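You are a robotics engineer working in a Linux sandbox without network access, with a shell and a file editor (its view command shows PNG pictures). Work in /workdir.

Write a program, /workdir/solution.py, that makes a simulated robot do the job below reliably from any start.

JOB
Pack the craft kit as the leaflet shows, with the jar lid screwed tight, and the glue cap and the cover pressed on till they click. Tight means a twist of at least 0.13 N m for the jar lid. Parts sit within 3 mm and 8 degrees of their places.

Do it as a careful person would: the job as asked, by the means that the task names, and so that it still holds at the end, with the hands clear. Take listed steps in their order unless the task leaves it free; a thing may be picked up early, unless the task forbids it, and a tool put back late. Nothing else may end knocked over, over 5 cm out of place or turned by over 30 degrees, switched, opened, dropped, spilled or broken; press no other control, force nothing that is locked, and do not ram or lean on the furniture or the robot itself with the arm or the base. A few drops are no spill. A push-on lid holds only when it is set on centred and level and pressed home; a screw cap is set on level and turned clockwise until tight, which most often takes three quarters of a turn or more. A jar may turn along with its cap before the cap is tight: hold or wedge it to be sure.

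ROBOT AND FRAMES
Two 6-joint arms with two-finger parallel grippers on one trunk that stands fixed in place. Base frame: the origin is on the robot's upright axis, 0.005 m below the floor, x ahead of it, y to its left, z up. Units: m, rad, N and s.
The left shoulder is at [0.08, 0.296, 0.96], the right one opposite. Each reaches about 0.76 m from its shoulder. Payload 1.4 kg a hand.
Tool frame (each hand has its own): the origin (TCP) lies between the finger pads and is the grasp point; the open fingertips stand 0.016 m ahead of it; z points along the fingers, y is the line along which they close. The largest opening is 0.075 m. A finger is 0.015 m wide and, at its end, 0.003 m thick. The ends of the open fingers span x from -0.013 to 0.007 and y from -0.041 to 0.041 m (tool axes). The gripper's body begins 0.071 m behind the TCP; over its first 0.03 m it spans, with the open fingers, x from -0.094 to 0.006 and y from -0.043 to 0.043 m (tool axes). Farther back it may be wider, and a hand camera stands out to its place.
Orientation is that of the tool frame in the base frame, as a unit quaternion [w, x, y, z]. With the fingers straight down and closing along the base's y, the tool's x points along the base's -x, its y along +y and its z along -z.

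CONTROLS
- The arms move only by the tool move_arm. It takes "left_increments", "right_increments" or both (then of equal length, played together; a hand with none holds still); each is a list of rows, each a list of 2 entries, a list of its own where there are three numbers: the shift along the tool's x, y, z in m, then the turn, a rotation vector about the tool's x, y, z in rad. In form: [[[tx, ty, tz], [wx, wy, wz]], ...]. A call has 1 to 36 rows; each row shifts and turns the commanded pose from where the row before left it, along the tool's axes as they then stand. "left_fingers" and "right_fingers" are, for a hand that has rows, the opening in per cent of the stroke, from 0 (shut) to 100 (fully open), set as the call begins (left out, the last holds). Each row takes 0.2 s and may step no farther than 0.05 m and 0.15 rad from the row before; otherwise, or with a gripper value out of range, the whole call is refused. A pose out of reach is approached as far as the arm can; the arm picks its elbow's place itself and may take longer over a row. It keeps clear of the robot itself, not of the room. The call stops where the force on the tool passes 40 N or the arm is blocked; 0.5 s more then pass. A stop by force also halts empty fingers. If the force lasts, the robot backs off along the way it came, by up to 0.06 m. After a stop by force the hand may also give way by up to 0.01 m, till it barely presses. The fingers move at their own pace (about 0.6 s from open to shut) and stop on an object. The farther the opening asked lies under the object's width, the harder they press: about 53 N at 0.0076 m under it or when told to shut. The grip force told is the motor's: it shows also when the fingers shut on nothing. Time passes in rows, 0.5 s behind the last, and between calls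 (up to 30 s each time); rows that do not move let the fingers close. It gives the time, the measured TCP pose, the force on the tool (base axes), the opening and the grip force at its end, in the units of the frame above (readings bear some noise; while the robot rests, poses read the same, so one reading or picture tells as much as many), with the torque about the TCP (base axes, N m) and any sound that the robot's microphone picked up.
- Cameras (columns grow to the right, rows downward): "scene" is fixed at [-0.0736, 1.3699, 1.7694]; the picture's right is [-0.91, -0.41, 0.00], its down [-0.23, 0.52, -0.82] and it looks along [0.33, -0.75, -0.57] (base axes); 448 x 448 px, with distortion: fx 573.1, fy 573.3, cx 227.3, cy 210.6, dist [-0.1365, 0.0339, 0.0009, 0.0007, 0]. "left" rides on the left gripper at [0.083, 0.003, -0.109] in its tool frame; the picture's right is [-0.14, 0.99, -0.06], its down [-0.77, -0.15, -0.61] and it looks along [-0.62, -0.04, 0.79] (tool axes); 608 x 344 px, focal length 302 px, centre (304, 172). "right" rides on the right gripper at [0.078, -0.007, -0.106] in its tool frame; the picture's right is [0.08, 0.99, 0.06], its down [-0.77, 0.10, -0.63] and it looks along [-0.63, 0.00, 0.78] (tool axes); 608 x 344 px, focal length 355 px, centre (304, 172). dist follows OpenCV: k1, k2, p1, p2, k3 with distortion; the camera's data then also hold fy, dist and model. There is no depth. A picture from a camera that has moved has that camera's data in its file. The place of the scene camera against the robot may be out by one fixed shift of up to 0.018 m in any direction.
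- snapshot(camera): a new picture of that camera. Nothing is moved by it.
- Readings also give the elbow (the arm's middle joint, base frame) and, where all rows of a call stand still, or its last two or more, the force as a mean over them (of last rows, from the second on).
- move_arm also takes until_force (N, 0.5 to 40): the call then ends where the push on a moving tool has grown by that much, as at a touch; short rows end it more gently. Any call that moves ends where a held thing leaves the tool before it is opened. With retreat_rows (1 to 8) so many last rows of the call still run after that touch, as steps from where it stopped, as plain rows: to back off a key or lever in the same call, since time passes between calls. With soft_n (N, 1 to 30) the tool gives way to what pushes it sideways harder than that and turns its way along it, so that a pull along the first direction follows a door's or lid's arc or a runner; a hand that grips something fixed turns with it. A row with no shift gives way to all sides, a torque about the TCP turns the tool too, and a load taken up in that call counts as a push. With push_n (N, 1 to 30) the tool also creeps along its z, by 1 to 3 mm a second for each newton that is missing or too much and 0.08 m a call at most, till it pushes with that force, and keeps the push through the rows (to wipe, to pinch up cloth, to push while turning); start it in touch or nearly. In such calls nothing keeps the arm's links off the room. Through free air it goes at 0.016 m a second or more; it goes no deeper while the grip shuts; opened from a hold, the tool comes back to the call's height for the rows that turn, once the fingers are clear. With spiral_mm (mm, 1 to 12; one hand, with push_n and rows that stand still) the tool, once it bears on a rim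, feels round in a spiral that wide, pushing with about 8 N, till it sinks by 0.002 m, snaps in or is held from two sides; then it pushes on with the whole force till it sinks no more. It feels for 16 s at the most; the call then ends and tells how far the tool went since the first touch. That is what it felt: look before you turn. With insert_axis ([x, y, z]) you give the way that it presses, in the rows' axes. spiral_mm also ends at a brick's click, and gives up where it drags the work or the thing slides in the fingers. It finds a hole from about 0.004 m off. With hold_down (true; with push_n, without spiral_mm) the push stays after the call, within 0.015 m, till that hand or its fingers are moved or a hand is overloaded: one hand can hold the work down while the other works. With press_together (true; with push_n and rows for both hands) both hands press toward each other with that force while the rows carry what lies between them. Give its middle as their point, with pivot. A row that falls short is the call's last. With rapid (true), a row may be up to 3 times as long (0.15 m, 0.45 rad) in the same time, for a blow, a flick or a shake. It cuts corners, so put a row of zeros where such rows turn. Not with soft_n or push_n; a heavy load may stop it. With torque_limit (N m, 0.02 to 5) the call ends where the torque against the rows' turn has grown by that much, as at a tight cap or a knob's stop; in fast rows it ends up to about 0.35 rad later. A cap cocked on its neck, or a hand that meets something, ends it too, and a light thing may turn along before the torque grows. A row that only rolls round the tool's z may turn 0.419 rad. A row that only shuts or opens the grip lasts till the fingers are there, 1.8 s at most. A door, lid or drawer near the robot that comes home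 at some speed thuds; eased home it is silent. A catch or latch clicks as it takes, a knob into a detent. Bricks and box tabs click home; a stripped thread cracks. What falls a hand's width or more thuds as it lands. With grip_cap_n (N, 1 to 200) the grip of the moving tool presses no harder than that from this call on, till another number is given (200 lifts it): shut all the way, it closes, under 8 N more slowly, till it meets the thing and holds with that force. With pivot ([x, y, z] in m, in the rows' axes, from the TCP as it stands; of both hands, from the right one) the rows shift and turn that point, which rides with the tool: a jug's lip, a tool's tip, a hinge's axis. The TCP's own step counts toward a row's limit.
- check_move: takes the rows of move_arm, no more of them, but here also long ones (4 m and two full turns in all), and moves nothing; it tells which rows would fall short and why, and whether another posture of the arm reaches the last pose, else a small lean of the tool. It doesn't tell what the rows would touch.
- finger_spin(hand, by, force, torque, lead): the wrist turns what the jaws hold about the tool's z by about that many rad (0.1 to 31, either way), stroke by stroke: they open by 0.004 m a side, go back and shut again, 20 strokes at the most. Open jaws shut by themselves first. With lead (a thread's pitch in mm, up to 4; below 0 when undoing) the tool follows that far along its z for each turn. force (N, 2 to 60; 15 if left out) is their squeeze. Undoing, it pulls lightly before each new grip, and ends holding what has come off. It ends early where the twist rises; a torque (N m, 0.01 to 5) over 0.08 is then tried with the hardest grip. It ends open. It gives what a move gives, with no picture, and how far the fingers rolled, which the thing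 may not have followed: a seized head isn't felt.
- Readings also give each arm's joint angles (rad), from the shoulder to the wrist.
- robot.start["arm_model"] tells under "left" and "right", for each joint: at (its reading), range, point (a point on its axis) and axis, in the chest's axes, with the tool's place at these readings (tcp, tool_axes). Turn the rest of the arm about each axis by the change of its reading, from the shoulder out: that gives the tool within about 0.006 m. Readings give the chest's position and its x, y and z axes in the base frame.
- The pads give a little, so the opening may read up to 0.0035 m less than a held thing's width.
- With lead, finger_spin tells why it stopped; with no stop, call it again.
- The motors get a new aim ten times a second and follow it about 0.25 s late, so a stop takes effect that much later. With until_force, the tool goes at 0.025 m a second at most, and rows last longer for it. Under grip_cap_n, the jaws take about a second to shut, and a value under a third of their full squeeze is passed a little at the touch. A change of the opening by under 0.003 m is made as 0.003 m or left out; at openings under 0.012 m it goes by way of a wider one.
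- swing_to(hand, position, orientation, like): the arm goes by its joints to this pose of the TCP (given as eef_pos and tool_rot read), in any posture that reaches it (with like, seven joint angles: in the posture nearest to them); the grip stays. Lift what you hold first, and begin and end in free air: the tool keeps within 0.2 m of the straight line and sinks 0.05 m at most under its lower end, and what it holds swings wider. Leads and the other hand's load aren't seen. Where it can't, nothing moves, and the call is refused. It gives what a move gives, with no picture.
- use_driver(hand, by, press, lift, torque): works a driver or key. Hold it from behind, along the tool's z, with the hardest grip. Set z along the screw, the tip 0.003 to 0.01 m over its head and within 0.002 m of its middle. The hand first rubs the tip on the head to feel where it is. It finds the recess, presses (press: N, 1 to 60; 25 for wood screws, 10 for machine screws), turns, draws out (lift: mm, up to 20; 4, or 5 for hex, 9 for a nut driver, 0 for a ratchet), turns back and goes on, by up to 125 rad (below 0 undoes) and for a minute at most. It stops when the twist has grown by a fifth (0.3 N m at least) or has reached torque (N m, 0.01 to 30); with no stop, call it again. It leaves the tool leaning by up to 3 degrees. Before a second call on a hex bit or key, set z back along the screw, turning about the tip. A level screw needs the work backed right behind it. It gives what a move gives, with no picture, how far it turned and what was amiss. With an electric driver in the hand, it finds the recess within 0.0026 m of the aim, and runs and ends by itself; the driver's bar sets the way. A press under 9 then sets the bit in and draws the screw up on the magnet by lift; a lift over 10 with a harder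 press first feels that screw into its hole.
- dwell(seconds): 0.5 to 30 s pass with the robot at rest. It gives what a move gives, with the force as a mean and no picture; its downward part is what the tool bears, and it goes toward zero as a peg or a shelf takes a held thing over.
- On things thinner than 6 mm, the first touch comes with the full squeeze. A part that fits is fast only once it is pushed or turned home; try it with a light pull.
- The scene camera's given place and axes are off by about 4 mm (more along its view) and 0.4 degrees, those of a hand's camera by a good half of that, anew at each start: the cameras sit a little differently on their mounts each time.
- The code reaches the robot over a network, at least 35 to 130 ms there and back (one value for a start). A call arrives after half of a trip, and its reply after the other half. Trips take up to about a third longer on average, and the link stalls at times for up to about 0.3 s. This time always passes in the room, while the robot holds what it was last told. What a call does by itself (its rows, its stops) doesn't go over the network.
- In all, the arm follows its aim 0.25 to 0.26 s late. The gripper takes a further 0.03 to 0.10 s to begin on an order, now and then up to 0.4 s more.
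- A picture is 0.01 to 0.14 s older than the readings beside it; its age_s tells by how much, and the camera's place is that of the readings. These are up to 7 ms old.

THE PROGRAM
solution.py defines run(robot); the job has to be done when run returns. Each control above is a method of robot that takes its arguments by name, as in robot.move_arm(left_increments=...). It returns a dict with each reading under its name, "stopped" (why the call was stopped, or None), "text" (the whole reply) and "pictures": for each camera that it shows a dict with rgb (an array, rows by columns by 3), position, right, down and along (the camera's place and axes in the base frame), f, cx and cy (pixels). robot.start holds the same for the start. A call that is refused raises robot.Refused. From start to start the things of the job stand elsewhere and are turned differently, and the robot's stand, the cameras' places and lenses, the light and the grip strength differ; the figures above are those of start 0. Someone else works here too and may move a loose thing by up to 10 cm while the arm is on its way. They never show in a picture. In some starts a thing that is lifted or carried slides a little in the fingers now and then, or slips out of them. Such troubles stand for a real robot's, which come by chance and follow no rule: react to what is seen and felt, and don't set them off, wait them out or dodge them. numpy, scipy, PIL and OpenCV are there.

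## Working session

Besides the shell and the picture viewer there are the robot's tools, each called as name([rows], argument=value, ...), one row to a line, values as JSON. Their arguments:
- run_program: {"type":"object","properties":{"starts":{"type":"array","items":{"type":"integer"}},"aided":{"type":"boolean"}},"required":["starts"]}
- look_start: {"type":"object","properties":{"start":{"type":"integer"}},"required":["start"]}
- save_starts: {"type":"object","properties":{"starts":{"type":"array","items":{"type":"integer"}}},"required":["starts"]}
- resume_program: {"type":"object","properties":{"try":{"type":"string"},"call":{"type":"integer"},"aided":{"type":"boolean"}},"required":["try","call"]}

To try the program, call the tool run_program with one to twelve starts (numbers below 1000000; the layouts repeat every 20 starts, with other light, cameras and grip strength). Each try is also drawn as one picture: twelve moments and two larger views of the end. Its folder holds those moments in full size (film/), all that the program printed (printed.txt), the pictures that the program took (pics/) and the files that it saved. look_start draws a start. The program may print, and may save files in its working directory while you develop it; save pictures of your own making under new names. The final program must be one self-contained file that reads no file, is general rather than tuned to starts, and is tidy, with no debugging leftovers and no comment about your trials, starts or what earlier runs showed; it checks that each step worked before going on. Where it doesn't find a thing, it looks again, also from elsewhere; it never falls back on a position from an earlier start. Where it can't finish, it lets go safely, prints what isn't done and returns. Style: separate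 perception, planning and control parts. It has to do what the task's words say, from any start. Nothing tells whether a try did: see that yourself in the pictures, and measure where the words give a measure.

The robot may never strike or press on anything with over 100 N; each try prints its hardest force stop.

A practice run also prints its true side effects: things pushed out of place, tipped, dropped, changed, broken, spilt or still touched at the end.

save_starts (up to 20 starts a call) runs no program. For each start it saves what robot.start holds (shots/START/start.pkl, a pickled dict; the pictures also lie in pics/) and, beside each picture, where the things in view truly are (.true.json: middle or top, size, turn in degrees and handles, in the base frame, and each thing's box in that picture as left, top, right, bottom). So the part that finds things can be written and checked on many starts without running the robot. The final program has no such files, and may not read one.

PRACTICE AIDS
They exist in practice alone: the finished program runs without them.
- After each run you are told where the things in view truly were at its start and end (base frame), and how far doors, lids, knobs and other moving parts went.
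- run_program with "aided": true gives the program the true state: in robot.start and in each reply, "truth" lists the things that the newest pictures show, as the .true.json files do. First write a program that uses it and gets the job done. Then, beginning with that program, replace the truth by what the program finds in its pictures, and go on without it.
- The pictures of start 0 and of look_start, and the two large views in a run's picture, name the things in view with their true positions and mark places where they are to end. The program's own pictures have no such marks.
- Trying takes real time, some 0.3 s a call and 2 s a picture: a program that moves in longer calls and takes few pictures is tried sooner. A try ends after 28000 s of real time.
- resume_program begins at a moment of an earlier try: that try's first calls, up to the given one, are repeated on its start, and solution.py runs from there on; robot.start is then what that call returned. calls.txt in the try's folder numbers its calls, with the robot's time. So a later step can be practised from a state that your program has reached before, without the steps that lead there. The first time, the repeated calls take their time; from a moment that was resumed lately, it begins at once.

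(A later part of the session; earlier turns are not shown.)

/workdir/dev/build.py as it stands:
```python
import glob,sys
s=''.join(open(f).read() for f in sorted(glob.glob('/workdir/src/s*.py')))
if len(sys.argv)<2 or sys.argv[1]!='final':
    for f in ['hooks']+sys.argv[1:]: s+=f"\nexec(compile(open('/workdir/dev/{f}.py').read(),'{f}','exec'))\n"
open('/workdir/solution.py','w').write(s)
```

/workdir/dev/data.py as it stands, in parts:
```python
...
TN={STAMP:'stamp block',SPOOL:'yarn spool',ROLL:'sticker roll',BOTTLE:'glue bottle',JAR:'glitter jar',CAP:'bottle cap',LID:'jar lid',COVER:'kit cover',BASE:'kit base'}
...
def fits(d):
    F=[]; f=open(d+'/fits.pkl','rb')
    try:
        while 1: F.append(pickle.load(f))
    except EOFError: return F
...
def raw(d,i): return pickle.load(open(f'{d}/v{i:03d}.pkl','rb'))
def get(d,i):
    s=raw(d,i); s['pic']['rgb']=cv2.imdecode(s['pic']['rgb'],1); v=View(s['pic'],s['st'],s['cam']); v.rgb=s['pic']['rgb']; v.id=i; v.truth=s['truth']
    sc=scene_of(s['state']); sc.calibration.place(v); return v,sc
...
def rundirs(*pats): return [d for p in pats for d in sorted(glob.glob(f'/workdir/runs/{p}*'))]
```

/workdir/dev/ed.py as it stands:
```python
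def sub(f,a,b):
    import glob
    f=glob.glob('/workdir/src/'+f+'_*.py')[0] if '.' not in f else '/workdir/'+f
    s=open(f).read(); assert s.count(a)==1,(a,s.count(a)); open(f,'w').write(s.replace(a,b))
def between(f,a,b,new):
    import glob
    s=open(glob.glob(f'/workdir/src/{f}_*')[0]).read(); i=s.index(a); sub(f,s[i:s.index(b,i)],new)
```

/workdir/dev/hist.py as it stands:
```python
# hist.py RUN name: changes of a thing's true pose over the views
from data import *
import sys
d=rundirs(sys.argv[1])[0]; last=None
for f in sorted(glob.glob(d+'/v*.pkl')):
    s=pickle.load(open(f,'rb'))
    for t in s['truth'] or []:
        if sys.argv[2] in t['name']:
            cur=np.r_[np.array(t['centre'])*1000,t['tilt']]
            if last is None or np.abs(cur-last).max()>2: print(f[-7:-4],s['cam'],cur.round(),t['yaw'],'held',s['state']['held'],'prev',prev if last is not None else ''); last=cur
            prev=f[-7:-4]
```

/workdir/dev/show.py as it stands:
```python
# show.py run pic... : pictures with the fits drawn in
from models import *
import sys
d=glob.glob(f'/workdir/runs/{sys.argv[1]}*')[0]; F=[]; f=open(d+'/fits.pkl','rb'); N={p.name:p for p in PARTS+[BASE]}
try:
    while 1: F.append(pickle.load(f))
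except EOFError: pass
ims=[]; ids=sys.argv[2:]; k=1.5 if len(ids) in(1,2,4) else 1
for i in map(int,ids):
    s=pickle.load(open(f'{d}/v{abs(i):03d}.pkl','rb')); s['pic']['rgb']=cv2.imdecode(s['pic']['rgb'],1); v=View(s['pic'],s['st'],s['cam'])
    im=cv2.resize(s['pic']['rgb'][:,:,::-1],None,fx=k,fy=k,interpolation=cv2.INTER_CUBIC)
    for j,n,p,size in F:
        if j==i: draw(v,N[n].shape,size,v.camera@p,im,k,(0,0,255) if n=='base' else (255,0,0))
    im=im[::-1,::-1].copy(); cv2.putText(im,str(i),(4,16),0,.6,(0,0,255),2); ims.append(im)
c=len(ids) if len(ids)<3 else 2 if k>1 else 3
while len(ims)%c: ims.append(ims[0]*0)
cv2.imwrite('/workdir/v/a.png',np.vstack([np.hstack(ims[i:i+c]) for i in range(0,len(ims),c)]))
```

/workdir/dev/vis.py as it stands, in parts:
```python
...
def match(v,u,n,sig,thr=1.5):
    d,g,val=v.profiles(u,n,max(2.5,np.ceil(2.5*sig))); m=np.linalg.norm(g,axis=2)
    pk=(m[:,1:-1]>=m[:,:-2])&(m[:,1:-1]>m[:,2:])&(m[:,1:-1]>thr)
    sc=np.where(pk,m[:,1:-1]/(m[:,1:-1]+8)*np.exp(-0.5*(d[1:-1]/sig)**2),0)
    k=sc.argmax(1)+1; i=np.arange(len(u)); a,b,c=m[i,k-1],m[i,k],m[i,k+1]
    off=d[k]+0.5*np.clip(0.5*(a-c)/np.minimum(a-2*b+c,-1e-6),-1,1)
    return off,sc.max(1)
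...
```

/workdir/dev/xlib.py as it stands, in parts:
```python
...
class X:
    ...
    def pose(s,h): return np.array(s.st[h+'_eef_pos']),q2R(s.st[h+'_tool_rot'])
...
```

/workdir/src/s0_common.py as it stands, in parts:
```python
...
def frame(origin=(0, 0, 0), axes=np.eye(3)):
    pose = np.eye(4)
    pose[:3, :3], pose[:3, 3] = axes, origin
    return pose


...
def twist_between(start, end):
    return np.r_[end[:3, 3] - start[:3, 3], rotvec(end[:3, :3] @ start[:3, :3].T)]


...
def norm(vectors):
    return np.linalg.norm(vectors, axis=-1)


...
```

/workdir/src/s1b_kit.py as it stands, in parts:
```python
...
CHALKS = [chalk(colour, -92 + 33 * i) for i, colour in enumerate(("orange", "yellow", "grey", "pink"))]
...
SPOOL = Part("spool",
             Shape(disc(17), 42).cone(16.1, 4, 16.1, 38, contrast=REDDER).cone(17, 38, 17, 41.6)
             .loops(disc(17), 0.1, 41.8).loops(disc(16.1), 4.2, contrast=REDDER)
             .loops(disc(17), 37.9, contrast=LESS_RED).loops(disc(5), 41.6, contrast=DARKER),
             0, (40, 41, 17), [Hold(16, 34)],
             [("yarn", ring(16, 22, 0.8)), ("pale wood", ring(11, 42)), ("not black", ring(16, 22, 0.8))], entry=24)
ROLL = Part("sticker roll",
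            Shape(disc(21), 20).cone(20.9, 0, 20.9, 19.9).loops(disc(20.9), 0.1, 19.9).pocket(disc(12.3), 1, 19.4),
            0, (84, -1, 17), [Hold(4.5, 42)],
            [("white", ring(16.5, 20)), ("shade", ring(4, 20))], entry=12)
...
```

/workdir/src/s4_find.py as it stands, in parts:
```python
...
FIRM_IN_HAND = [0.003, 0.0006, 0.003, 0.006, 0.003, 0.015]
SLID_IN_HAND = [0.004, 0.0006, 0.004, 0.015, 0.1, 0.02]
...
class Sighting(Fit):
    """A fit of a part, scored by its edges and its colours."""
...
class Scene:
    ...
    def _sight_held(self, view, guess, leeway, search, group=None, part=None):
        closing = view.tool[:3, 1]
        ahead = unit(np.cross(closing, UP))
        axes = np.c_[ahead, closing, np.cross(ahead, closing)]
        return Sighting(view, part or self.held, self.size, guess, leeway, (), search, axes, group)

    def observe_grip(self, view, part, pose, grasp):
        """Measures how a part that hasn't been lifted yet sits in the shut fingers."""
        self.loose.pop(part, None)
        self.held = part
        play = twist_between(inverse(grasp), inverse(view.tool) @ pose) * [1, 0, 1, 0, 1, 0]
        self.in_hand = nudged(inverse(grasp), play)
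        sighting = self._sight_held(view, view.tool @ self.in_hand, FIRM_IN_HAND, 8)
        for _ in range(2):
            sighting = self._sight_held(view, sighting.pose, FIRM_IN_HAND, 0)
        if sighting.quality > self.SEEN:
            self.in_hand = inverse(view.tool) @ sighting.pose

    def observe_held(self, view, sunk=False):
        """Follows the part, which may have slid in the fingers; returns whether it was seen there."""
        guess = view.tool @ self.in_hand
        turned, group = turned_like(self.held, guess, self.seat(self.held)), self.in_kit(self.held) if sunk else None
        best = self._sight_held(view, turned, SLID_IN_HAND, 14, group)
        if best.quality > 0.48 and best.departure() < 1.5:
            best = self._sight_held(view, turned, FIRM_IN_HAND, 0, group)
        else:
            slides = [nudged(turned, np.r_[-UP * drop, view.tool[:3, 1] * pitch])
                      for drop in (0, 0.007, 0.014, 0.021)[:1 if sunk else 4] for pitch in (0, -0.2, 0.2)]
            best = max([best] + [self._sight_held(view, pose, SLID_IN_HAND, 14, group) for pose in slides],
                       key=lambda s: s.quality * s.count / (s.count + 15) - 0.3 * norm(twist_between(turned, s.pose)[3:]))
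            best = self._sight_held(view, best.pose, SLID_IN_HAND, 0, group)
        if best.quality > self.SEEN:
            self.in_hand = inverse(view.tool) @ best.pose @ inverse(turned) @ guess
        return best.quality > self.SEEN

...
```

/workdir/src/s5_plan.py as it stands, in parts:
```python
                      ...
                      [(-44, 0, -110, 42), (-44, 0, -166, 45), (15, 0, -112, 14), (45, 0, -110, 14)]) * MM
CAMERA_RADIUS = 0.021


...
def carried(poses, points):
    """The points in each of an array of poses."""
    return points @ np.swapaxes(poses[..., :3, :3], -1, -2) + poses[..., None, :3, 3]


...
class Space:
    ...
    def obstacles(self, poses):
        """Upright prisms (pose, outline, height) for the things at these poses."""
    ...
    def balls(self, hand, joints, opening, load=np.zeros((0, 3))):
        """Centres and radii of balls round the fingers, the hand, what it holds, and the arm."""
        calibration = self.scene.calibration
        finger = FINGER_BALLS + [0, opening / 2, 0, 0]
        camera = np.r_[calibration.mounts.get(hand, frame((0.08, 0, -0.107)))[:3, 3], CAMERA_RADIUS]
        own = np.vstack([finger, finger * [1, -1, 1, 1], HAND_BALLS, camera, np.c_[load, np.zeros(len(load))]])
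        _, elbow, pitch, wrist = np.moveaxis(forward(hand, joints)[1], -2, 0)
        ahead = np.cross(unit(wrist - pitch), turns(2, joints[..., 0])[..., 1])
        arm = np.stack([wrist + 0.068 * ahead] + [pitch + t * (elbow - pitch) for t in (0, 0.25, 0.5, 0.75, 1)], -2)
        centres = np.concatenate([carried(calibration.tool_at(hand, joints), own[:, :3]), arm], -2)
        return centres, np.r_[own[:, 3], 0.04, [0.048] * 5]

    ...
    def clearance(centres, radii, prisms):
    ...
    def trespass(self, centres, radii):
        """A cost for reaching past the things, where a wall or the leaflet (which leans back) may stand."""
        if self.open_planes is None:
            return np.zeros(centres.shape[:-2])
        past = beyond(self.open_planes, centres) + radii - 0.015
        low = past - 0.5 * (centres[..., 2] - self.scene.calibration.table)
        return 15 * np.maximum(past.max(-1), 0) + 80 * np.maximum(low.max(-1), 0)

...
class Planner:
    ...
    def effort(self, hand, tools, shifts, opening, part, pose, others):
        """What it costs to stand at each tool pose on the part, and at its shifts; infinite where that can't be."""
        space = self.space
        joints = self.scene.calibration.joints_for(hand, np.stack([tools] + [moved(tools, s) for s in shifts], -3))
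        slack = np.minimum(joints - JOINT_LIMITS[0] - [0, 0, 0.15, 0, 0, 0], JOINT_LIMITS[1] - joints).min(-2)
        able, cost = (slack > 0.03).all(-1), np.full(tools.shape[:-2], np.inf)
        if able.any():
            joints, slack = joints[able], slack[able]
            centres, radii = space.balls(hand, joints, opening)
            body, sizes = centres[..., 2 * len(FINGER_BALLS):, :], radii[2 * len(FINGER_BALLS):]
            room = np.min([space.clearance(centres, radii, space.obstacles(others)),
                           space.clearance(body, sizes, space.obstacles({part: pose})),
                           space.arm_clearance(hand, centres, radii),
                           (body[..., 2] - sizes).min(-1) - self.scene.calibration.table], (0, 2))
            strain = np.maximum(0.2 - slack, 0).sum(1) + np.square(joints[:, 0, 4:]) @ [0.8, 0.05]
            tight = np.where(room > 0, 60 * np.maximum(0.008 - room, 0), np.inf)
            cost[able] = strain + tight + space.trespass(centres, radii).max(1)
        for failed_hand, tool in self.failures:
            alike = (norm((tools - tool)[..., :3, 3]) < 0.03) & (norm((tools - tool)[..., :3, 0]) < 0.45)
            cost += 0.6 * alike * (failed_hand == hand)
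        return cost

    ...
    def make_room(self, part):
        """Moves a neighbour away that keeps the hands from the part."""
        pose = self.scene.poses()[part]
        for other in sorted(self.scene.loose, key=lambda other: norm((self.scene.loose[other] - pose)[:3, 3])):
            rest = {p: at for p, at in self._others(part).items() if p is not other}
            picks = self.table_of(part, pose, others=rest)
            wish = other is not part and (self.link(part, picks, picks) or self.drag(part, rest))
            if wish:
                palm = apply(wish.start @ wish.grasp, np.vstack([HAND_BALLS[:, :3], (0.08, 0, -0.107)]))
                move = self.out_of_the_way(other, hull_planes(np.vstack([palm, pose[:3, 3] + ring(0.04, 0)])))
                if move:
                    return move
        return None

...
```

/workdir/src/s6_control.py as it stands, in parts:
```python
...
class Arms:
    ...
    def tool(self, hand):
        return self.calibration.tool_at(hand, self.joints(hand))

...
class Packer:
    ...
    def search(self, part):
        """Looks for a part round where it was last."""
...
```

```bash
cd /workdir/dev && n=$(grep -n "MOVE @199" ../runs/025_start101/log.txt | cut -d: -f1); sed -n "$n,$((n+48))p" ../runs/025_start101/log.txt | grep -E "pink|dep|gauge|move" | sed -E 's/ +/ /g' | cut -c1-120; ./ctx 025_start101 238,262 "yellow"; python hist.py 025_start101 xx; grep -n "yellow chalk" ../runs/025_start101/log.txt | head -16 | sed -E 's/ +/ /g' | cut -c1-110
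```

```text
MOVE @199 pink chalk seat left lean27 w66 cost2.0 [625.2 508.7] [446.6 52.3] cpu56
 #200 move l n18 t310.8 [633.6 497.9 793.2] F [-4.2 -2. 0.6] Mz 0.02 o 0.0748 
 fit 67 pink chalk q0.72 c0.88 sh1.00 n215 [ 5.5 0.5 -6. 0.1 -0.2 0. ]
 #202 move l n2 t312.0 [640.5 500.4 780.5] F [3.8 0.9 0.1] Mz 0.02 o 0.0748 
 fit 68 pink chalk q0.75 c0.91 sh1.00 n214 [ 2.5 1. -0.2 -0.1 0.2 -0. ]
 #204 move l n7 t314.2 [648.2 502.2 770.1] F [-5.9 -2.8 2. ] Mz -0.01 o 0.0748 {'until_force': 22} 
 #205 move l n3 t315.4 [646.2 503. 767.3] F [-4.2 -2.3 0.3] Mz 0.01 o 0.0748 {'until_force': 22} 
 #206 move l n3 t316.6 [647.5 503.8 769.5] F [-5.1 -2.8 0.6] Mz 0.03 o 0.0748 {'until_force': 22} 
 #207 move l n3 t318.6 [647.3 503.9 768.7] F [-5.9 -2. 2.1] Mz -0.02 o 0.0615 {'grip_cap_n': 25} 
 fit 69 pink chalk q0.42 c0.80 sh0.79 n170 [ 1.7 0.9 0.9 -0. -0. 0.7]
 fit 69 pink chalk q0.43 c0.80 sh0.80 n171 [ 0.3 0.2 -0.2 0. 0. 0.3]
 fit 69 pink chalk q0.43 c0.80 sh0.80 n171 [ 0.3 0.2 -0.2 0.1 0. 0.3]
 #209 move l n7 t320.7 [646.2 503. 791.6] F [-1. -1.3 -1.2] Mz -0.01 o 0.0615 
 #210 move l n24 t326.2 [455.6 44.6 800.1] F [0.8 0.1 1.6] Mz 0.03 o 0.0615 
 fit 70 pink chalk q0.73 c0.63 sh0.75 n158 [ 0. -0.9 6.6 1.7 -0.2 -0.6]
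 dep 14.26
 fit 70 pink chalk q0.73 c0.63 sh0.75 n158 [ 0. -0.9 6.6 1.7 -0.2 -0.6]
 fit 70 pink chalk q0.60 c0.47 sh0.76 n163 [ 0.1 -5.4 4.8 1.7 -0.3 -0.8]
 fit 70 pink chalk q0.74 c0.63 sh0.75 n158 [ 0. -0.8 6.6 -9.6 -0.5 -0.6]
 fit 70 pink chalk q0.52 c0.84 sh0.82 n174 [ 0.3 -1.8 6.3 -6.8 -0.9 0.5]
 fit 70 pink chalk q0.64 c0.84 sh0.83 n177 [ 0.2 -3.1 7.6 -16.5 -1.4 -0.1]
 fit 70 pink chalk q0.48 c0.51 sh0.89 n187 [ 0.1 3.9 -1. 6.5 -0.2 0.8]
 fit 70 pink chalk q0.51 c0.00 sh0.98 n210 [-0. 4. 1.4 6.3 0.2 -0. ]
 fit 70 pink chalk q0.49 c0.00 sh0.99 n211 [ 0. 4.2 1.6 9.5 0.1 -0.1]
 fit 70 pink chalk q0.50 c0.00 sh0.98 n210 [ 0. 4.2 1.5 -5. -0.1 0. ]
 fit 70 pink chalk q0.58 c0.00 sh1.00 n214 [ 2.4 -6. -6.3 -2.9 0.4 -0.3]
 fit 70 pink chalk q0.57 c0.00 sh1.00 n214 [ 2.2 -5.7 -6. 8.4 0.6 -0.3]
 fit 70 pink chalk q0.59 c0.00 sh1.00 n214 [ 2.3 -4.1 -5.5 -6.7 0.5 -0.3]
 fit 70 pink chalk q0.73 c0.63 sh0.75 n158 [-0. 0. 0. -0.1 0.1 -0.2]
 gauge [ 3.9 1.7 35. 1.8 -0.3 -0.8] TRUE [-1.6 -3.6] z[33.5 48.5] tilt1 yaw-181.0
 #212 move l n9 t329.3 [451.8 44. 774.5] F [-0.1 -1.2 1.1] Mz 0.02 o 0.0615 {'until_force': 22} 
 fit 71 pink chalk q0.67 c0.52 sh0.74 n156 [-0. 0.6 0.2 0.7 0.1 0. ]
 dep 0.15
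 fit 71 pink chalk q0.66 c0.52 sh0.74 n157 [-0. 0.4 0.2 0. 0. 0. ]
 gauge [-1.1 -0.4 9.3 0.3 0.4 -0.3] TRUE [-3.4 1.5] z[ 7.5 23.5] tilt2 yaw-181.0
 #214 move l n2 t330.5 [452.5 44.2 773.9] F [ 2.3 -1.1 -2.1] Mz -0.03 o 0.0615 {'until_force': 22} 
 fit 72 pink chalk q0.67 c0.52 sh0.75 n157 [-0. -0. -0.1 0.8 0.1 -0. ]
 dep 0.17
 fit 72 pink chalk q0.66 c0.52 sh0.75 n158 [ 0. -0.3 -0.1 0.1 0. -0. ]
 gauge [-0.8 -1. 7.5 -0.1 0.2 0.1] TRUE [-3.5 0.5] z[ 6.5 21.5] tilt3 yaw-180.0
 DONE orange chalk TRUE [ 0.1 -0.4] z[ 0.5 14.5] tilt0 yaw-1.0
MOVE @130 yellow chalk seat right lean0 w66 cost0.9 [ 482. -108.] [452.2 -12. ] cpu50
 #131 move r n28 t222.3 [ 487. -109.3 774.8] F [-0.8 -0.5 1.9] Mz 0.0 o 0.0751 
 fit 45 yellow chalk q0.45 c0.00 sh1.00 n215 [-0.2 3.2 0.4 -0.1 -0. 0.1]
SETBACK the yellow chalk isn't where it was
 #133 move r n2 t223.6 [ 487. -109.3 774.8] F [-1.6 -0.1 1.1] Mz 0.01 o 0.0751 
 #134 move r n8 t225.8 [ 486.2 -111.1 812.6] F [-0.6 0.4 -1.8] Mz -0.02 o 0.0751 
 #135 move r n10 t228.5 [ 462.7 -167.9 920.1] F [-0.5 0.4 -0.2] Mz -0.07 o 0.0275 
 FIND {'yellow chalk': [482.0, -103.0]}
MOVE @136 yellow chalk seat left lean27 w66 cost1.4 [ 481.6 -102.6] [451.1 -11.2] cpu52
 #137 move r n14 t232.7 [ 245.2 -271.7 1039. ] F [1.9 1. 1.2] Mz 0.02 o 0.0201 
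 #138 move l n17 t236.7 [ 477. -109. 788.2] F [ 0.4 -0.4 0.7] Mz 0.04 o 0.0751 
38: FIND {'orange chalk': [448.0, 31.0], 'yellow chalk': [408.0, -60.0], 'grey chalk': [418.0, 285.0], 'pink c
39:MOVE @37 yellow chalk relay right lean7 w15 cost1.2 [408.3 -59.6] [ 425. -150.] cpu42
43: fit 19 yellow chalk q0.15 c0.00 sh1.00 n239 [ 4.7 -3.5 -0.4 -0. 0. 1.8]
48: FIND {'yellow chalk': [484.0, -100.0]}
49:SETBACK the yellow chalk has moved
82: fit 24 yellow chalk q0.73 c0.78 sh0.28 n66 [-3.2 -2.5 -1. 0. 0. 0.3]
92: fit 25 yellow chalk q0.78 c0.91 sh0.86 n188 [-1.8 -1.9 0.8 -0. -0. -0.6]
101: fit 26 yellow chalk q0.77 c0.34 sh0.48 n106 [-0. 0.4 0.6 0. 0. 0.3]
146: fit 32 yellow chalk q0.75 c0.79 sh1.00 n228 [ 0.7 -0.7 -0.8 -0. 0. -0.6]
153: fit 33 yellow chalk q0.74 c0.83 sh0.38 n87 [ 1.9 -1.3 0.6 0. 0. 0.9]
158: fit 34 yellow chalk q0.74 c0.81 sh0.32 n74 [ 0.7 -1.9 1. 0. -0. -0.3]
243:MOVE @130 yellow chalk seat right lean0 w66 cost0.9 [ 482. -108.] [452.2 -12. ] cpu50
249: fit 45 yellow chalk q0.45 c0.00 sh1.00 n215 [-0.2 3.2 0.4 -0.1 -0. 0.1]
250:SETBACK the yellow chalk isn't where it was
256: FIND {'yellow chalk': [482.0, -103.0]}
257:MOVE @136 yellow chalk seat left lean27 w66 cost1.4 [ 481.6 -102.6] [451.1 -11.2] cpu52
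```

```bash
cd /workdir/dev && python show.py 025_start101 67 68 69 45; python - <<'EOF'
from data import *
d=rundirs('025_start101')[0]
for i in (45,67,68,69,70): print(i,{k:v for k,v in raw(d,i)['pic'].items() if k in('age_s',)})
EOF
```

```text
45 {'age_s': 0.027}
67 {'age_s': 0.053}
68 {'age_s': 0.04}
69 {'age_s': 0.052}
70 {'age_s': 0.048}
```

View /workdir/v/a.png

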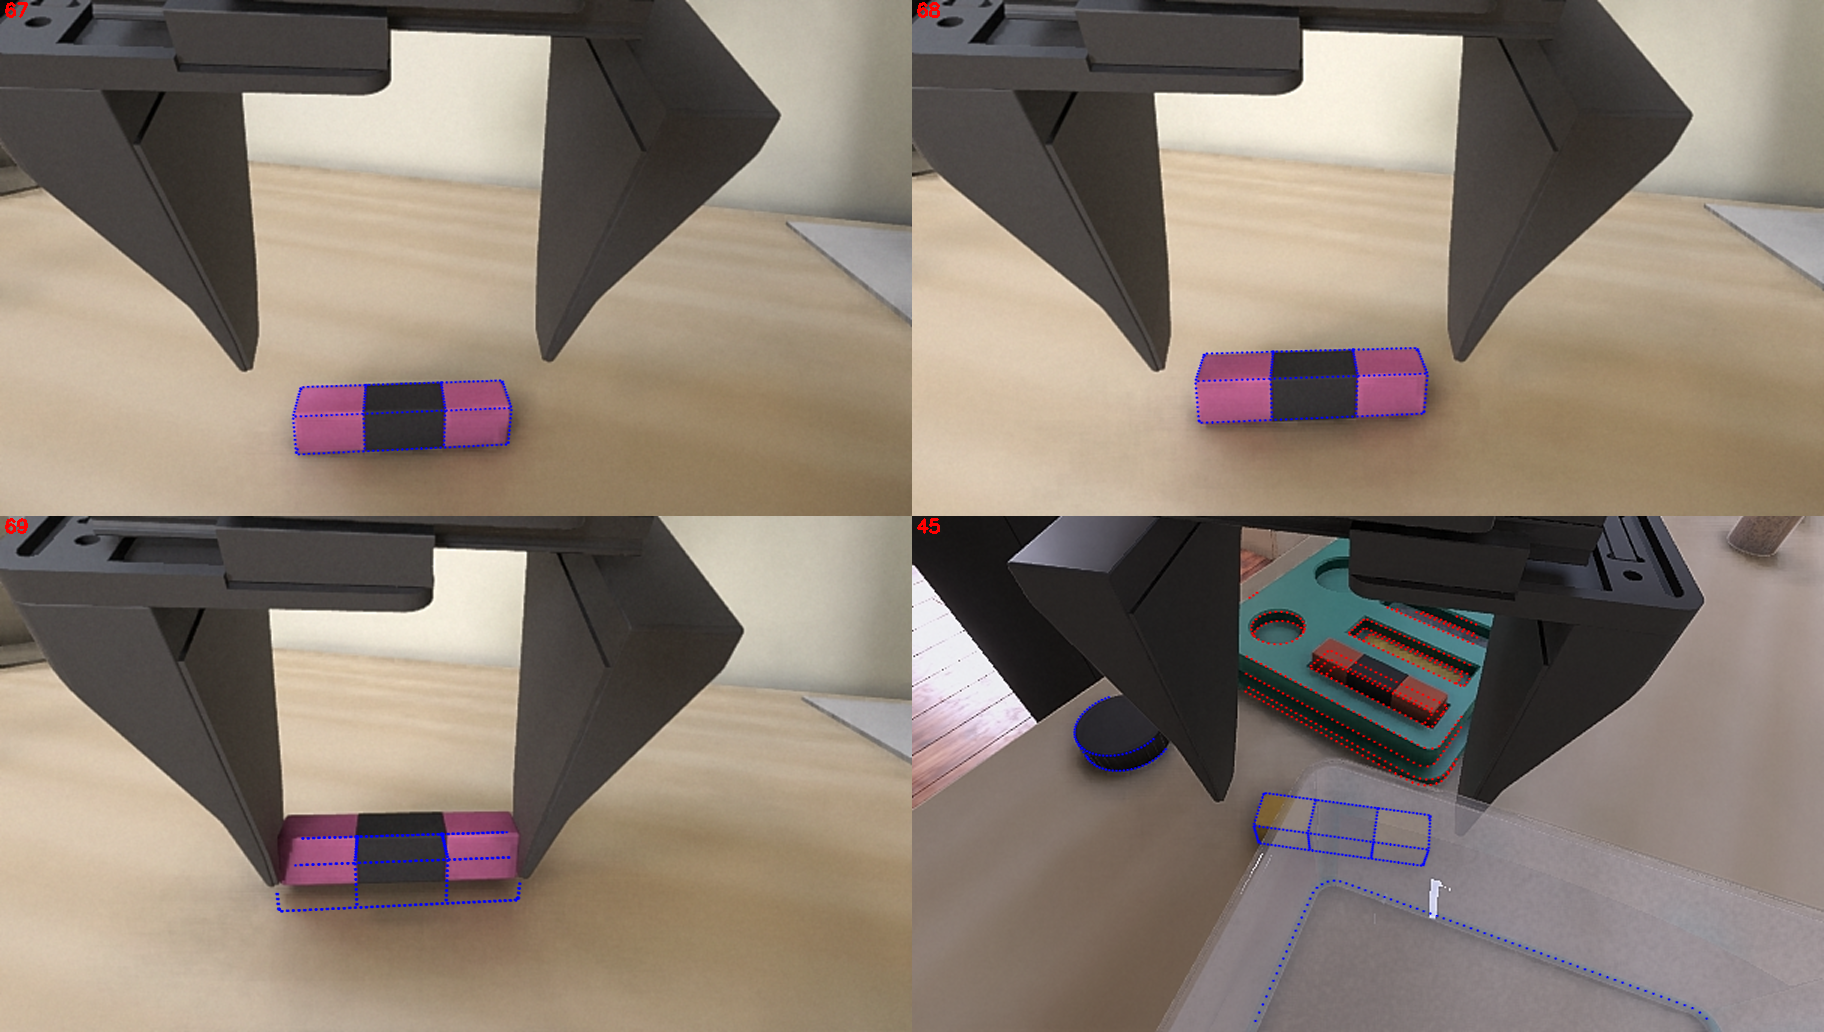

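```bash
cd /workdir/dev && python - <<'EOF'
from data import *
np.set_printoptions(suppress=True,precision=1,linewidth=200)
d=rundirs('025_start101')[0]; p=None
for i in (67,68,69):
    v,sc=get(d,i); P=CHALKS[3]; p=sc.loose[P]
    s=Sighting(v,P,sc.size,p,[.006]*3+[.004,.004,.1],(),30)
    t=min((t for t in v.truth if 'chalk' in t['name']),key=lambda t:norm(np.array(t['centre'])-p[:3,3]))
    print(i,'loose',p[:3,3]*1000,'fit',s.pose[:3,3]*1000,round(s.quality,2),'tool',v.tool[:3,3]*1000,'q',v.joints*1000,np.array(raw(d,i)['st']['left_joint angles'])*1000,t['centre'],t['tilt'],sc.calibration.table)
EOF
cat > t_grip.py <<'EOF'
# how far the part sits from the planned grasp at the first observe_grip, with a wide search
from data import *
import sys,re
np.set_printoptions(suppress=True,precision=1,linewidth=200)
R=[]
for d in rundirs(*sys.argv[1:]):
    L=open(d+'/log.txt').read()
    for blk in L.split('\nMOVE ')[1:]:
        m=re.match(r'@\d+ (.*) (seat|relay) (\w+) lean(\d+) w(\d+)',blk); g=re.search(r"grip_cap_n.*\n  #\d+ pic (\d+)\n +fit \d+ .* q([\d.]+) .*\[(.*)\]",blk)
        if m and g: R.append((d[-12:],m[1],m[4],m[5],g[1],float(g[2]),np.array(g[3].split(),float)[:3]))
print(len(R),np.percentile([norm(r[-1]) for r in R],[50,90,97]))
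for r in R:
    if norm(r[-1])>3.5 or r[-2]<.5: print(*r)
EOF
python t_grip.py 024 025
```

```text
67 loose [625.2 508.7 733.8] fit [631.3 509.5 727.3] 0.74 tool [613.9 501.7 778.9] q [ 331.9 1206.6  498.4  638.6   30.  -108.6] [-332. 1206.    0.  742.  637. 1600.  108.] [0.641, 0.495, 0.737] 0 0.7294200605784835
68 loose [630.6 509.2 729.4] fit [633.2 510.2 729.2] 0.75 tool [620.5 504.1 765.9] q [ 332.8 1276.   411.9  651.8   26.1 -104.7] [-333. 1274.    0.  658.  648. 1597.  105.] [0.641, 0.495, 0.737] 0 0.7294200605784835
69 loose [633.2 510.2 729.4] fit [637.1 512.5 735.8] 0.81 tool [626.9 507.4 753.9] q [ 334.5 1397.3  211.5  737.    25.2 -100.8] [-335. 1398.    0.  450.  738. 1597.   99.] [0.642, 0.498, 0.741] 0 0.7294200605784835
198 [0.8 2.2 3.4]
024_start102 sticker roll 44 42 93 0.68 [-3.   0.6  2.7]
024_start102 glitter jar 7 36 114 0.48 [ 1.4 -0.5  0.6]
024_start102 glitter jar 7 36 119 0.45 [-0.3 -0.3 -0. ]
024_start102 glue cap 44 17 126 0.8 [-2.6 -0.8  3.5]
024_start118 glitter jar 0 36 21 0.49 [-0.4  0.6  0.2]
025_start101 orange chalk 7 15 22 0.7 [-0.2 -0.4  4.1]
025_start101 pink chalk 27 66 69 0.42 [1.7 0.9 0.9]
025_start104 sticker roll 21 42 81 0.67 [3.2 1.7 0.5]
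025_start105 spool 27 34 70 0.34 [ 1.3  0.  -1.1]
025_start108 orange chalk 14 15 24 0.71 [-0.7  2.9  2.2]
025_start108 sticker roll 27 42 79 0.34 [-0.6 -1.   1.1]
025_start109 glitter jar 0 36 132 0.47 [-0.2  0.2  1.1]
025_start110 glitter jar 0 36 132 0.49 [-0.6 -0.3  0.8]
```

```bash
cd /workdir/dev && python - <<'EOF'
from ed import *
sub('s4','view.tool @ self.in_hand, FIRM_IN_HAND, 8)','view.tool @ self.in_hand, FIRM_IN_HAND, 20)')
sub('s4','''            best = self._sight_held(view, best.pose, SLID_IN_HAND, 0, group)
''','''            best = self._sight_held(view, best.pose, SLID_IN_HAND, 0, group)
            unturned = self._sight_held(view, frame(best.pose[:3, 3], turned[:3, :3]), FIRM_IN_HAND, 0, group)
            best = unturned if unturned.quality > best.quality - 0.025 else best
''')
sub('s5','''            cost[able] = strain + tight + space.trespass(centres, radii).max(1)
''','''            veiled = space.clearance(carried(tools[able], LINE_OF_SIGHT), 0.004, space.obstacles(others)) < 0
            cost[able] = strain + tight + veiled + space.trespass(centres, radii).max(1)
''')
sub('s5','CAMERA_RADIUS = 0.021\n','CAMERA, CAMERA_RADIUS = np.array([0.08, 0, -0.107]), 0.021\nLINE_OF_SIGHT = np.outer([0.2, 0.4, 0.6, 0.8], CAMERA)\n')
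sub('s5','frame((0.08, 0, -0.107)))','frame(CAMERA))')
sub('s5','HAND_BALLS[:, :3], (0.08, 0, -0.107)]','HAND_BALLS[:, :3], CAMERA]')
from data import *
np.set_printoptions(suppress=True,precision=1,linewidth=200)
for r,i,P in(('025_start105',70,SPOOL),('025_start108',79,ROLL),('025_start101',69,CHALKS[3])):
    d=rundirs(r)[0]; v,sc=get(d,i); g=v.camera@[f for f in fits(d) if f[0]==i][0][2]; sc.held=P
    s=sc._sight_held(v,g,FIRM_IN_HAND,20); print(r,round(s.quality,2),twist_between(g,s.pose)*1000,[[ (t['centre'],t['tilt']) for t in raw(d,k)['truth'] if t['name']==TN.get(P)] for k in(i-1,i)])
EOF
python build.py
```

```text
025_start105 0.73 [ 0.1  0.1  5.5 -1.6 -1.3  0. ] [[([0.627, 0.141, 0.752], 0)], [([0.629, 0.141, 0.757], 0)]]
025_start108 0.73 [ 5.7  1.6  2.9 -0.9 -3.5 -0. ] [[([0.668, 0.281, 0.747], 0)], [([0.668, 0.281, 0.747], 0)]]
025_start101 0.8 [ 2.4  1.2  5.7  0.2  2.7 -8.7] [[], []]
```

run_program(starts=[111,112,113,115,116,117,119,104], aided=true)

```text
start 111: the program ran to its end; ended at 770 s after 515 calls; force stops 0; side effects: none; picture: runs/028_start111/film.png
truly, at the start (base frame, m): kit base middle [0.492, -0.108, 0.758], turned -96.0 degrees; chalk pastel middle [0.581, 0.105, 0.745], turned -8.0 degrees; chalk pastel middle [0.68, -0.034, 0.745], turned 81.0 degrees; chalk pastel middle [0.409, 0.105, 0.745], turned -175.0 degrees; chalk pastel middle [0.343, -0.44, 0.745], turned 157.0 degrees; glue bottle middle [0.488, 0.13, 0.767], turned 30.0 degrees; glitter jar middle [0.527, -0.304, 0.759], turned 40.0 degrees; yarn spool middle [0.501, 0.228, 0.758], turned 24.0 degrees; sticker roll middle [0.328, -0.007, 0.747], turned 90.0 degrees; stamp block middle [0.336, 0.084, 0.751], turned 148.0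 degrees; bottle cap middle [0.618, 0.213, 0.747], turned -84.0 degrees; jar lid middle [0.347, -0.193, 0.743], turned 52.0 degrees; kit cover middle [0.532, -0.473, 0.788], turned 169.0 degrees; venus ball middle [0.408, 0.556, 0.763], turned -89.0 degrees; neptune ball middle [0.423, 0.615, 0.765], turned -95.0 degrees; mercury ball middle [0.466, 0.581, 0.761], turned -100.0 degrees
truly, at the end (base frame, m): kit base middle [0.422, -0.145, 0.758], turned -100.0 degrees; chalk pastel middle [0.412, -0.051, 0.755], turned -100.0 degrees; chalk pastel middle [0.407, -0.084, 0.755], turned 80.0 degrees; chalk pastel middle [0.401, -0.116, 0.755], turned 80.0 degrees; chalk pastel middle [0.396, -0.148, 0.755], turned -100.0 degrees; glue bottle middle [0.475, -0.069, 0.777], turned 15.0 degrees; glitter jar middle [0.464, -0.131, 0.769], turned -4.0 degrees; yarn spool middle [0.455, -0.191, 0.775], turned -7.0 degrees; sticker roll middle [0.406, -0.227, 0.764], turned -20.0 degrees; stamp block middle [0.375, -0.183, 0.761], turned 80.0 degrees; bottle cap middle [0.475, -0.069, 0.803], turned 174.0 degrees; jar lid middle [0.464, -0.131, 0.788], turned -53.0 degrees; kit cover middle [0.422, -0.145, 0.793], turned -100.0 degrees; saturn ball middle [0.484, 0.511, 0.767], turned -90.0 degrees

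start 112: the program ran to its end; ended at 896 s after 564 calls; force stops 0; side effects: none; picture: runs/028_start112/film.png
truly, at the start (base frame, m): kit base middle [0.462, -0.082, 0.768], turned -94.0 degrees; chalk pastel middle [0.323, -0.348, 0.756], turned -103.0 degrees; chalk pastel middle [0.313, -0.595, 0.756], turned 42.0 degrees; chalk pastel middle [0.597, -0.133, 0.756], turned 115.0 degrees; chalk pastel middle [0.474, -0.286, 0.756], turned 84.0 degrees; glue bottle middle [0.611, -0.296, 0.777], turned 109.0 degrees; glitter jar middle [0.337, -0.213, 0.769], turned 169.0 degrees; yarn spool middle [0.304, -0.438, 0.768], turned 131.0 degrees; sticker roll middle [0.613, 0.052, 0.758], turned -138.0 degrees; stamp block middle [0.302, 0.038, 0.761], turned 143.0 degrees; bottle cap middle [0.342, -0.046, 0.758], turned -63.0 degrees; jar lid middle [0.408, 0.195, 0.754], turned 52.0 degrees; kit cover middle [0.496, -0.453, 0.796], turned -110.0 degrees
truly, at the end (base frame, m): kit base middle [0.383, -0.086, 0.768], turned -106.0 degrees; chalk pastel middle [0.384, 0.003, 0.765], turned -106.0 degrees; chalk pastel middle [0.376, -0.026, 0.765], turned 74.0 degrees; chalk pastel middle [0.366, -0.056, 0.765], turned 74.0 degrees; chalk pastel middle [0.358, -0.086, 0.765], turned 73.0 degrees; glue bottle middle [0.442, -0.02, 0.786], turned 171.0 degrees; glitter jar middle [0.424, -0.077, 0.778], turned 98.0 degrees; yarn spool middle [0.409, -0.133, 0.784], turned -173.0 degrees; sticker roll middle [0.361, -0.161, 0.774], turned -180.0 degrees; stamp block middle [0.335, -0.116, 0.77], turned 165.0 degrees; bottle cap middle [0.366, -0.275, 0.758], turned -109.0 degrees; jar lid middle [0.408, 0.195, 0.754], turned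 52.0 degrees; kit cover middle [0.496, -0.453, 0.796], turned -110.0 degrees; saturn ball middle [0.538, 0.405, 0.778], turned -120.0 degrees
lost sight of the glue bottle or its seat
the glitter jar isn't in its seat
the glitter jar doesn't show
the glitter jar doesn't show
the glitter jar doesn't show

start 113: the program ran to its end; ended at 915 s after 607 calls; force stops 0; side effects: none; picture: runs/028_start113/film.png
truly, at the start (base frame, m): kit base middle [0.538, -0.159, 0.767], turned -89.0 degrees; chalk pastel middle [0.374, 0.12, 0.755], turned -151.0 degrees; chalk pastel middle [0.339, 0.187, 0.755], turned 169.0 degrees; chalk pastel middle [0.601, 0.073, 0.755], turned -99.0 degrees; chalk pastel middle [0.271, 0.03, 0.755], turned -94.0 degrees; glue bottle middle [0.499, 0.077, 0.776], turned 171.0 degrees; glitter jar middle [0.669, -0.013, 0.768], turned -9.0 degrees; yarn spool middle [0.219, -0.343, 0.767], turned -147.0 degrees; sticker roll middle [0.366, -0.042, 0.757], turned 152.0 degrees; stamp block middle [0.31, -0.182, 0.761], turned 3.0 degrees; bottle cap middle [0.392, -0.172, 0.757], turned -6.0 degrees; jar lid middle [0.22, -0.449, 0.753], turned 52.0 degrees; kit cover middle [0.461, -0.484, 0.795], turned -27.0 degrees; venus ball middle [0.308, 0.426, 0.773], turned -122.0 degrees; saturn ball middle [0.379, 0.384, 0.777], turned -82.0 degrees; neptune ball middle [0.343, 0.524, 0.776], turned -95.0 degrees
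truly, at the end (base frame, m): kit base middle [0.417, -0.184, 0.767], turned -79.0 degrees; chalk pastel middle [0.376, -0.106, 0.764], turned 101.0 degrees; chalk pastel middle [0.382, -0.136, 0.764], turned 101.0 degrees; chalk pastel middle [0.388, -0.166, 0.764], turned -79.0 degrees; chalk pastel middle [0.395, -0.195, 0.764], turned -79.0 degrees; glue bottle middle [0.437, -0.1, 0.785], turned 150.0 degrees; glitter jar middle [0.449, -0.157, 0.777], turned -77.0 degrees; yarn spool middle [0.461, -0.213, 0.783], turned -142.0 degrees; sticker roll middle [0.432, -0.26, 0.773], turned 16.0 degrees; stamp block middle [0.389, -0.232, 0.77], turned 11.0 degrees; bottle cap middle [0.437, -0.1, 0.809], turned 4.0 degrees; jar lid middle [0.449, -0.157, 0.795], turned -75.0 degrees; kit cover middle [0.417, -0.184, 0.8], turned 102.0 degrees; venus ball middle [0.308, 0.426, 0.773], turned -122.0 degrees; saturn ball middle [0.379, 0.384, 0.777], turned -82.0 degrees; jupiter ball middle [0.462, 0.394, 0.783], turned -110.0 degrees
the orange chalk has moved
the grey chalk has moved
the grey chalk doesn't go in

start 115: the program ran to its end; ended at 761 s after 495 calls; force stops 0; side effects: none; picture: runs/028_start115/film.png
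truly, at the start (base frame, m): kit base middle [0.473, -0.04, 0.763], turned -86.0 degrees; chalk pastel middle [0.429, 0.267, 0.751], turned 172.0 degrees; chalk pastel middle [0.662, 0.132, 0.751], turned -119.0 degrees; chalk pastel middle [0.586, 0.252, 0.751], turned -133.0 degrees; chalk pastel middle [0.658, 0.336, 0.751], turned -97.0 degrees; glue bottle middle [0.294, -0.264, 0.773], turned 129.0 degrees; glitter jar middle [0.604, 0.084, 0.764], turned 111.0 degrees; yarn spool middle [0.605, -0.008, 0.764], turned -65.0 degrees; sticker roll middle [0.361, 0.267, 0.753], turned 143.0 degrees; stamp block middle [0.295, -0.306, 0.757], turned -86.0 degrees; bottle cap middle [0.524, 0.323, 0.753], turned 45.0 degrees; jar lid middle [0.293, -0.078, 0.749], turned -137.0 degrees; kit cover middle [0.465, -0.301, 0.793], turned 177.0 degrees
truly, at the end (base frame, m): kit base middle [0.391, 0.023, 0.763], turned -86.0 degrees; chalk pastel middle [0.361, 0.109, 0.76], turned 94.0 degrees; chalk pastel middle [0.363, 0.077, 0.76], turned -86.0 degrees; chalk pastel middle [0.365, 0.045, 0.76], turned -86.0 degrees; chalk pastel middle [0.367, 0.014, 0.76], turned -86.0 degrees; glue bottle middle [0.425, 0.107, 0.782], turned 131.0 degrees; glitter jar middle [0.428, 0.047, 0.774], turned 59.0 degrees; yarn spool middle [0.432, -0.013, 0.78], turned -87.0 degrees; sticker roll middle [0.394, -0.058, 0.77], turned 48.0 degrees; stamp block middle [0.356, -0.024, 0.766], turned -86.0 degrees; bottle cap middle [0.425, 0.107, 0.807], turned 47.0 degrees; jar lid middle [0.428, 0.047, 0.793], turned -15.0 degrees; kit cover middle [0.391, 0.023, 0.798], turned -86.0 degrees
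the glitter jar has moved
the glue cap isn't where it was

start 116: the program ran to its end; ended at 875 s after 578 calls; force stops 0; side effects: none; picture: runs/028_start116/film.png
truly, at the start (base frame, m): kit base middle [0.433, 0.037, 0.769], turned 22.0 degrees; chalk pastel middle [0.276, 0.16, 0.756], turned 115.0 degrees; chalk pastel middle [0.506, 0.188, 0.756], turned 111.0 degrees; chalk pastel middle [0.31, 0.304, 0.756], turned 148.0 degrees; chalk pastel middle [0.386, 0.297, 0.756], turned -127.0 degrees; glue bottle middle [0.312, -0.402, 0.779], turned 168.0 degrees; glitter jar middle [0.648, -0.001, 0.77], turned -127.0 degrees; yarn spool middle [0.323, -0.188, 0.77], turned -83.0 degrees; sticker roll middle [0.577, 0.22, 0.759], turned -164.0 degrees; stamp block middle [0.661, 0.068, 0.762], turned -120.0 degrees; bottle cap middle [0.613, 0.158, 0.759], turned -15.0 degrees; jar lid middle [0.349, -0.244, 0.754], turned -118.0 degrees; kit cover middle [0.502, -0.268, 0.799], turned 156.0 degrees
truly, at the end (base frame, m): kit base middle [0.397, 0.009, 0.769], turned 21.0 degrees; chalk pastel middle [0.323, -0.048, 0.766], turned 21.0 degrees; chalk pastel middle [0.353, -0.036, 0.766], turned 21.0 degrees; chalk pastel middle [0.382, -0.024, 0.766], turned 21.0 degrees; chalk pastel middle [0.413, -0.012, 0.766], turned -159.0 degrees; glue bottle middle [0.305, 0.015, 0.788], turned -163.0 degrees; glitter jar middle [0.362, 0.038, 0.78], turned 135.0 degrees; yarn spool middle [0.42, 0.06, 0.786], turned -68.0 degrees; sticker roll middle [0.474, 0.037, 0.776], turned 165.0 degrees; stamp block middle [0.453, -0.011, 0.772], turned -159.0 degrees; bottle cap middle [0.305, 0.015, 0.813], turned -96.0 degrees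; jar lid middle [0.362, 0.038, 0.799], turned 13.0 degrees; kit cover middle [0.397, 0.009, 0.804], turned -159.0 degrees

start 117: the program ran to its end; ended at 702 s after 446 calls; force stops 0; side effects: none; picture: runs/028_start117/film.png
truly, at the start (base frame, m): kit base middle [0.405, -0.136, 0.763], turned -83.0 degrees; chalk pastel middle [0.211, -0.072, 0.75], turned 46.0 degrees; chalk pastel middle [0.429, 0.109, 0.75], turned 60.0 degrees; chalk pastel middle [0.486, 0.098, 0.75], turned 154.0 degrees; chalk pastel middle [0.537, -0.041, 0.75], turned -38.0 degrees; glue bottle middle [0.231, 0.193, 0.772], turned 124.0 degrees; glitter jar middle [0.318, 0.166, 0.764], turned 92.0 degrees; yarn spool middle [0.207, -0.23, 0.763], turned -139.0 degrees; sticker roll middle [0.379, 0.026, 0.753], turned 156.0 degrees; stamp block middle [0.538, -0.135, 0.756], turned -2.0 degrees; bottle cap middle [0.252, 0.08, 0.753], turned -135.0 degrees; jar lid middle [0.293, -0.189, 0.749], turned 83.0 degrees; kit cover middle [0.39, -0.448, 0.792], turned -41.0 degrees
truly, at the end (base frame, m): kit base middle [0.423, -0.134, 0.763], turned -83.0 degrees; chalk pastel middle [0.389, -0.05, 0.76], turned 97.0 degrees; chalk pastel middle [0.392, -0.081, 0.76], turned 97.0 degrees; chalk pastel middle [0.396, -0.113, 0.76], turned 97.0 degrees; chalk pastel middle [0.4, -0.145, 0.76], turned -83.0 degrees; glue bottle middle [0.453, -0.049, 0.782], turned 38.0 degrees; glitter jar middle [0.46, -0.109, 0.774], turned -34.0 degrees; yarn spool middle [0.466, -0.168, 0.78], turned -67.0 degrees; sticker roll middle [0.431, -0.214, 0.769], turned 44.0 degrees; stamp block middle [0.391, -0.183, 0.766], turned 7.0 degrees; bottle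 cap middle [0.453, -0.049, 0.806], turned -153.0 degrees; jar lid middle [0.46, -0.109, 0.792], turned -38.0 degrees; kit cover middle [0.423, -0.134, 0.797], turned 97.0 degrees; jupiter ball middle [0.481, 0.478, 0.778], turned -91.0 degrees
the orange chalk has moved

start 119: the program ran to its end; ended at 720 s after 478 calls; force stops 0; side effects: none; picture: runs/028_start119/film.png
truly, at the start (base frame, m): kit base middle [0.441, 0.102, 0.765], turned -70.0 degrees; chalk pastel middle [0.368, 0.263, 0.752], turned 29.0 degrees; chalk pastel middle [0.416, 0.511, 0.752], turned -107.0 degrees; chalk pastel middle [0.303, -0.129, 0.752], turned -38.0 degrees; chalk pastel middle [0.469, 0.26, 0.752], turned 100.0 degrees; glue bottle middle [0.314, 0.391, 0.774], turned -76.0 degrees; glitter jar middle [0.307, 0.25, 0.766], turned 115.0 degrees; yarn spool middle [0.582, 0.01, 0.765], turned 80.0 degrees; sticker roll middle [0.3, 0.12, 0.754], turned 131.0 degrees; stamp block middle [0.328, -0.333, 0.758], turned -83.0 degrees; bottle cap middle [0.242, 0.428, 0.754], turned -82.0 degrees; jar lid middle [0.441, 0.362, 0.75], turned 143.0 degrees; kit cover middle [0.52, -0.209, 0.794], turned 79.0 degrees; jupiter ball middle [0.511, 0.69, 0.779], turned -73.0 degrees
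truly, at the end (base frame, m): kit base middle [0.386, 0.035, 0.765], turned -70.0 degrees; chalk pastel middle [0.333, 0.109, 0.762], turned 110.0 degrees; chalk pastel middle [0.343, 0.079, 0.762], turned -70.0 degrees; chalk pastel middle [0.354, 0.049, 0.762], turned -70.0 degrees; chalk pastel middle [0.365, 0.019, 0.762], turned 110.0 degrees; glue bottle middle [0.395, 0.125, 0.783], turned -126.0 degrees; glitter jar middle [0.415, 0.068, 0.775], turned 135.0 degrees; yarn spool middle [0.436, 0.011, 0.782], turned 60.0 degrees; sticker roll middle [0.411, -0.042, 0.771], turned -34.0 degrees; stamp block middle [0.365, -0.02, 0.767], turned 20.0 degrees; bottle cap middle [0.395, 0.125, 0.808], turned -82.0 degrees; jar lid middle [0.415, 0.068, 0.794], turned 154.0 degrees; kit cover middle [0.386, 0.035, 0.799], turned 110.0 degrees
the glitter jar has moved

start 104: the program ran to its end; ended at 765 s after 521 calls; force stops 0; side effects: none; picture: runs/028_start104/film.png
truly, at the start (base frame, m): kit base middle [0.612, 0.111, 0.765], turned 10.0 degrees; chalk pastel middle [0.658, 0.359, 0.753], turned -168.0 degrees; chalk pastel middle [0.521, 0.261, 0.753], turned 99.0 degrees; chalk pastel middle [0.431, 0.079, 0.753], turned -91.0 degrees; chalk pastel middle [0.395, 0.152, 0.753], turned 123.0 degrees; glue bottle middle [0.597, 0.229, 0.774], turned -161.0 degrees; glitter jar middle [0.436, 0.26, 0.766], turned -138.0 degrees; yarn spool middle [0.56, -0.446, 0.766], turned -168.0 degrees; sticker roll middle [0.414, -0.141, 0.755], turned 144.0 degrees; stamp block middle [0.465, 0.362, 0.759], turned -171.0 degrees; bottle cap middle [0.446, 0.181, 0.755], turned -48.0 degrees; jar lid middle [0.512, -0.159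, 0.751], turned 85.0 degrees; kit cover middle [0.631, -0.258, 0.794], turned -62.0 degrees; saturn ball middle [0.537, 0.561, 0.775], turned -88.0 degrees
truly, at the end (base frame, m): kit base middle [0.429, 0.026, 0.765], turned 10.0 degrees; chalk pastel middle [0.348, -0.014, 0.763], turned 10.0 degrees; chalk pastel middle [0.379, -0.009, 0.763], turned 10.0 degrees; chalk pastel middle [0.409, -0.002, 0.763], turned -170.0 degrees; chalk pastel middle [0.439, 0.003, 0.763], turned 10.0 degrees; glue bottle middle [0.343, 0.049, 0.784], turned 173.0 degrees; glitter jar middle [0.401, 0.059, 0.776], turned 130.0 degrees; yarn spool middle [0.46, 0.07, 0.782], turned -138.0 degrees; sticker roll middle [0.507, 0.039, 0.772], turned -174.0 degrees; stamp block middle [0.477, -0.003, 0.768], turned -170.0 degrees; bottle cap middle [0.343, 0.049, 0.808], turned -71.0 degrees; jar lid middle [0.401, 0.059, 0.794], turned -6.0 degrees; kit cover middle [0.429, 0.026, 0.799], turned 10.0 degrees
the hand doesn't get to its place
```

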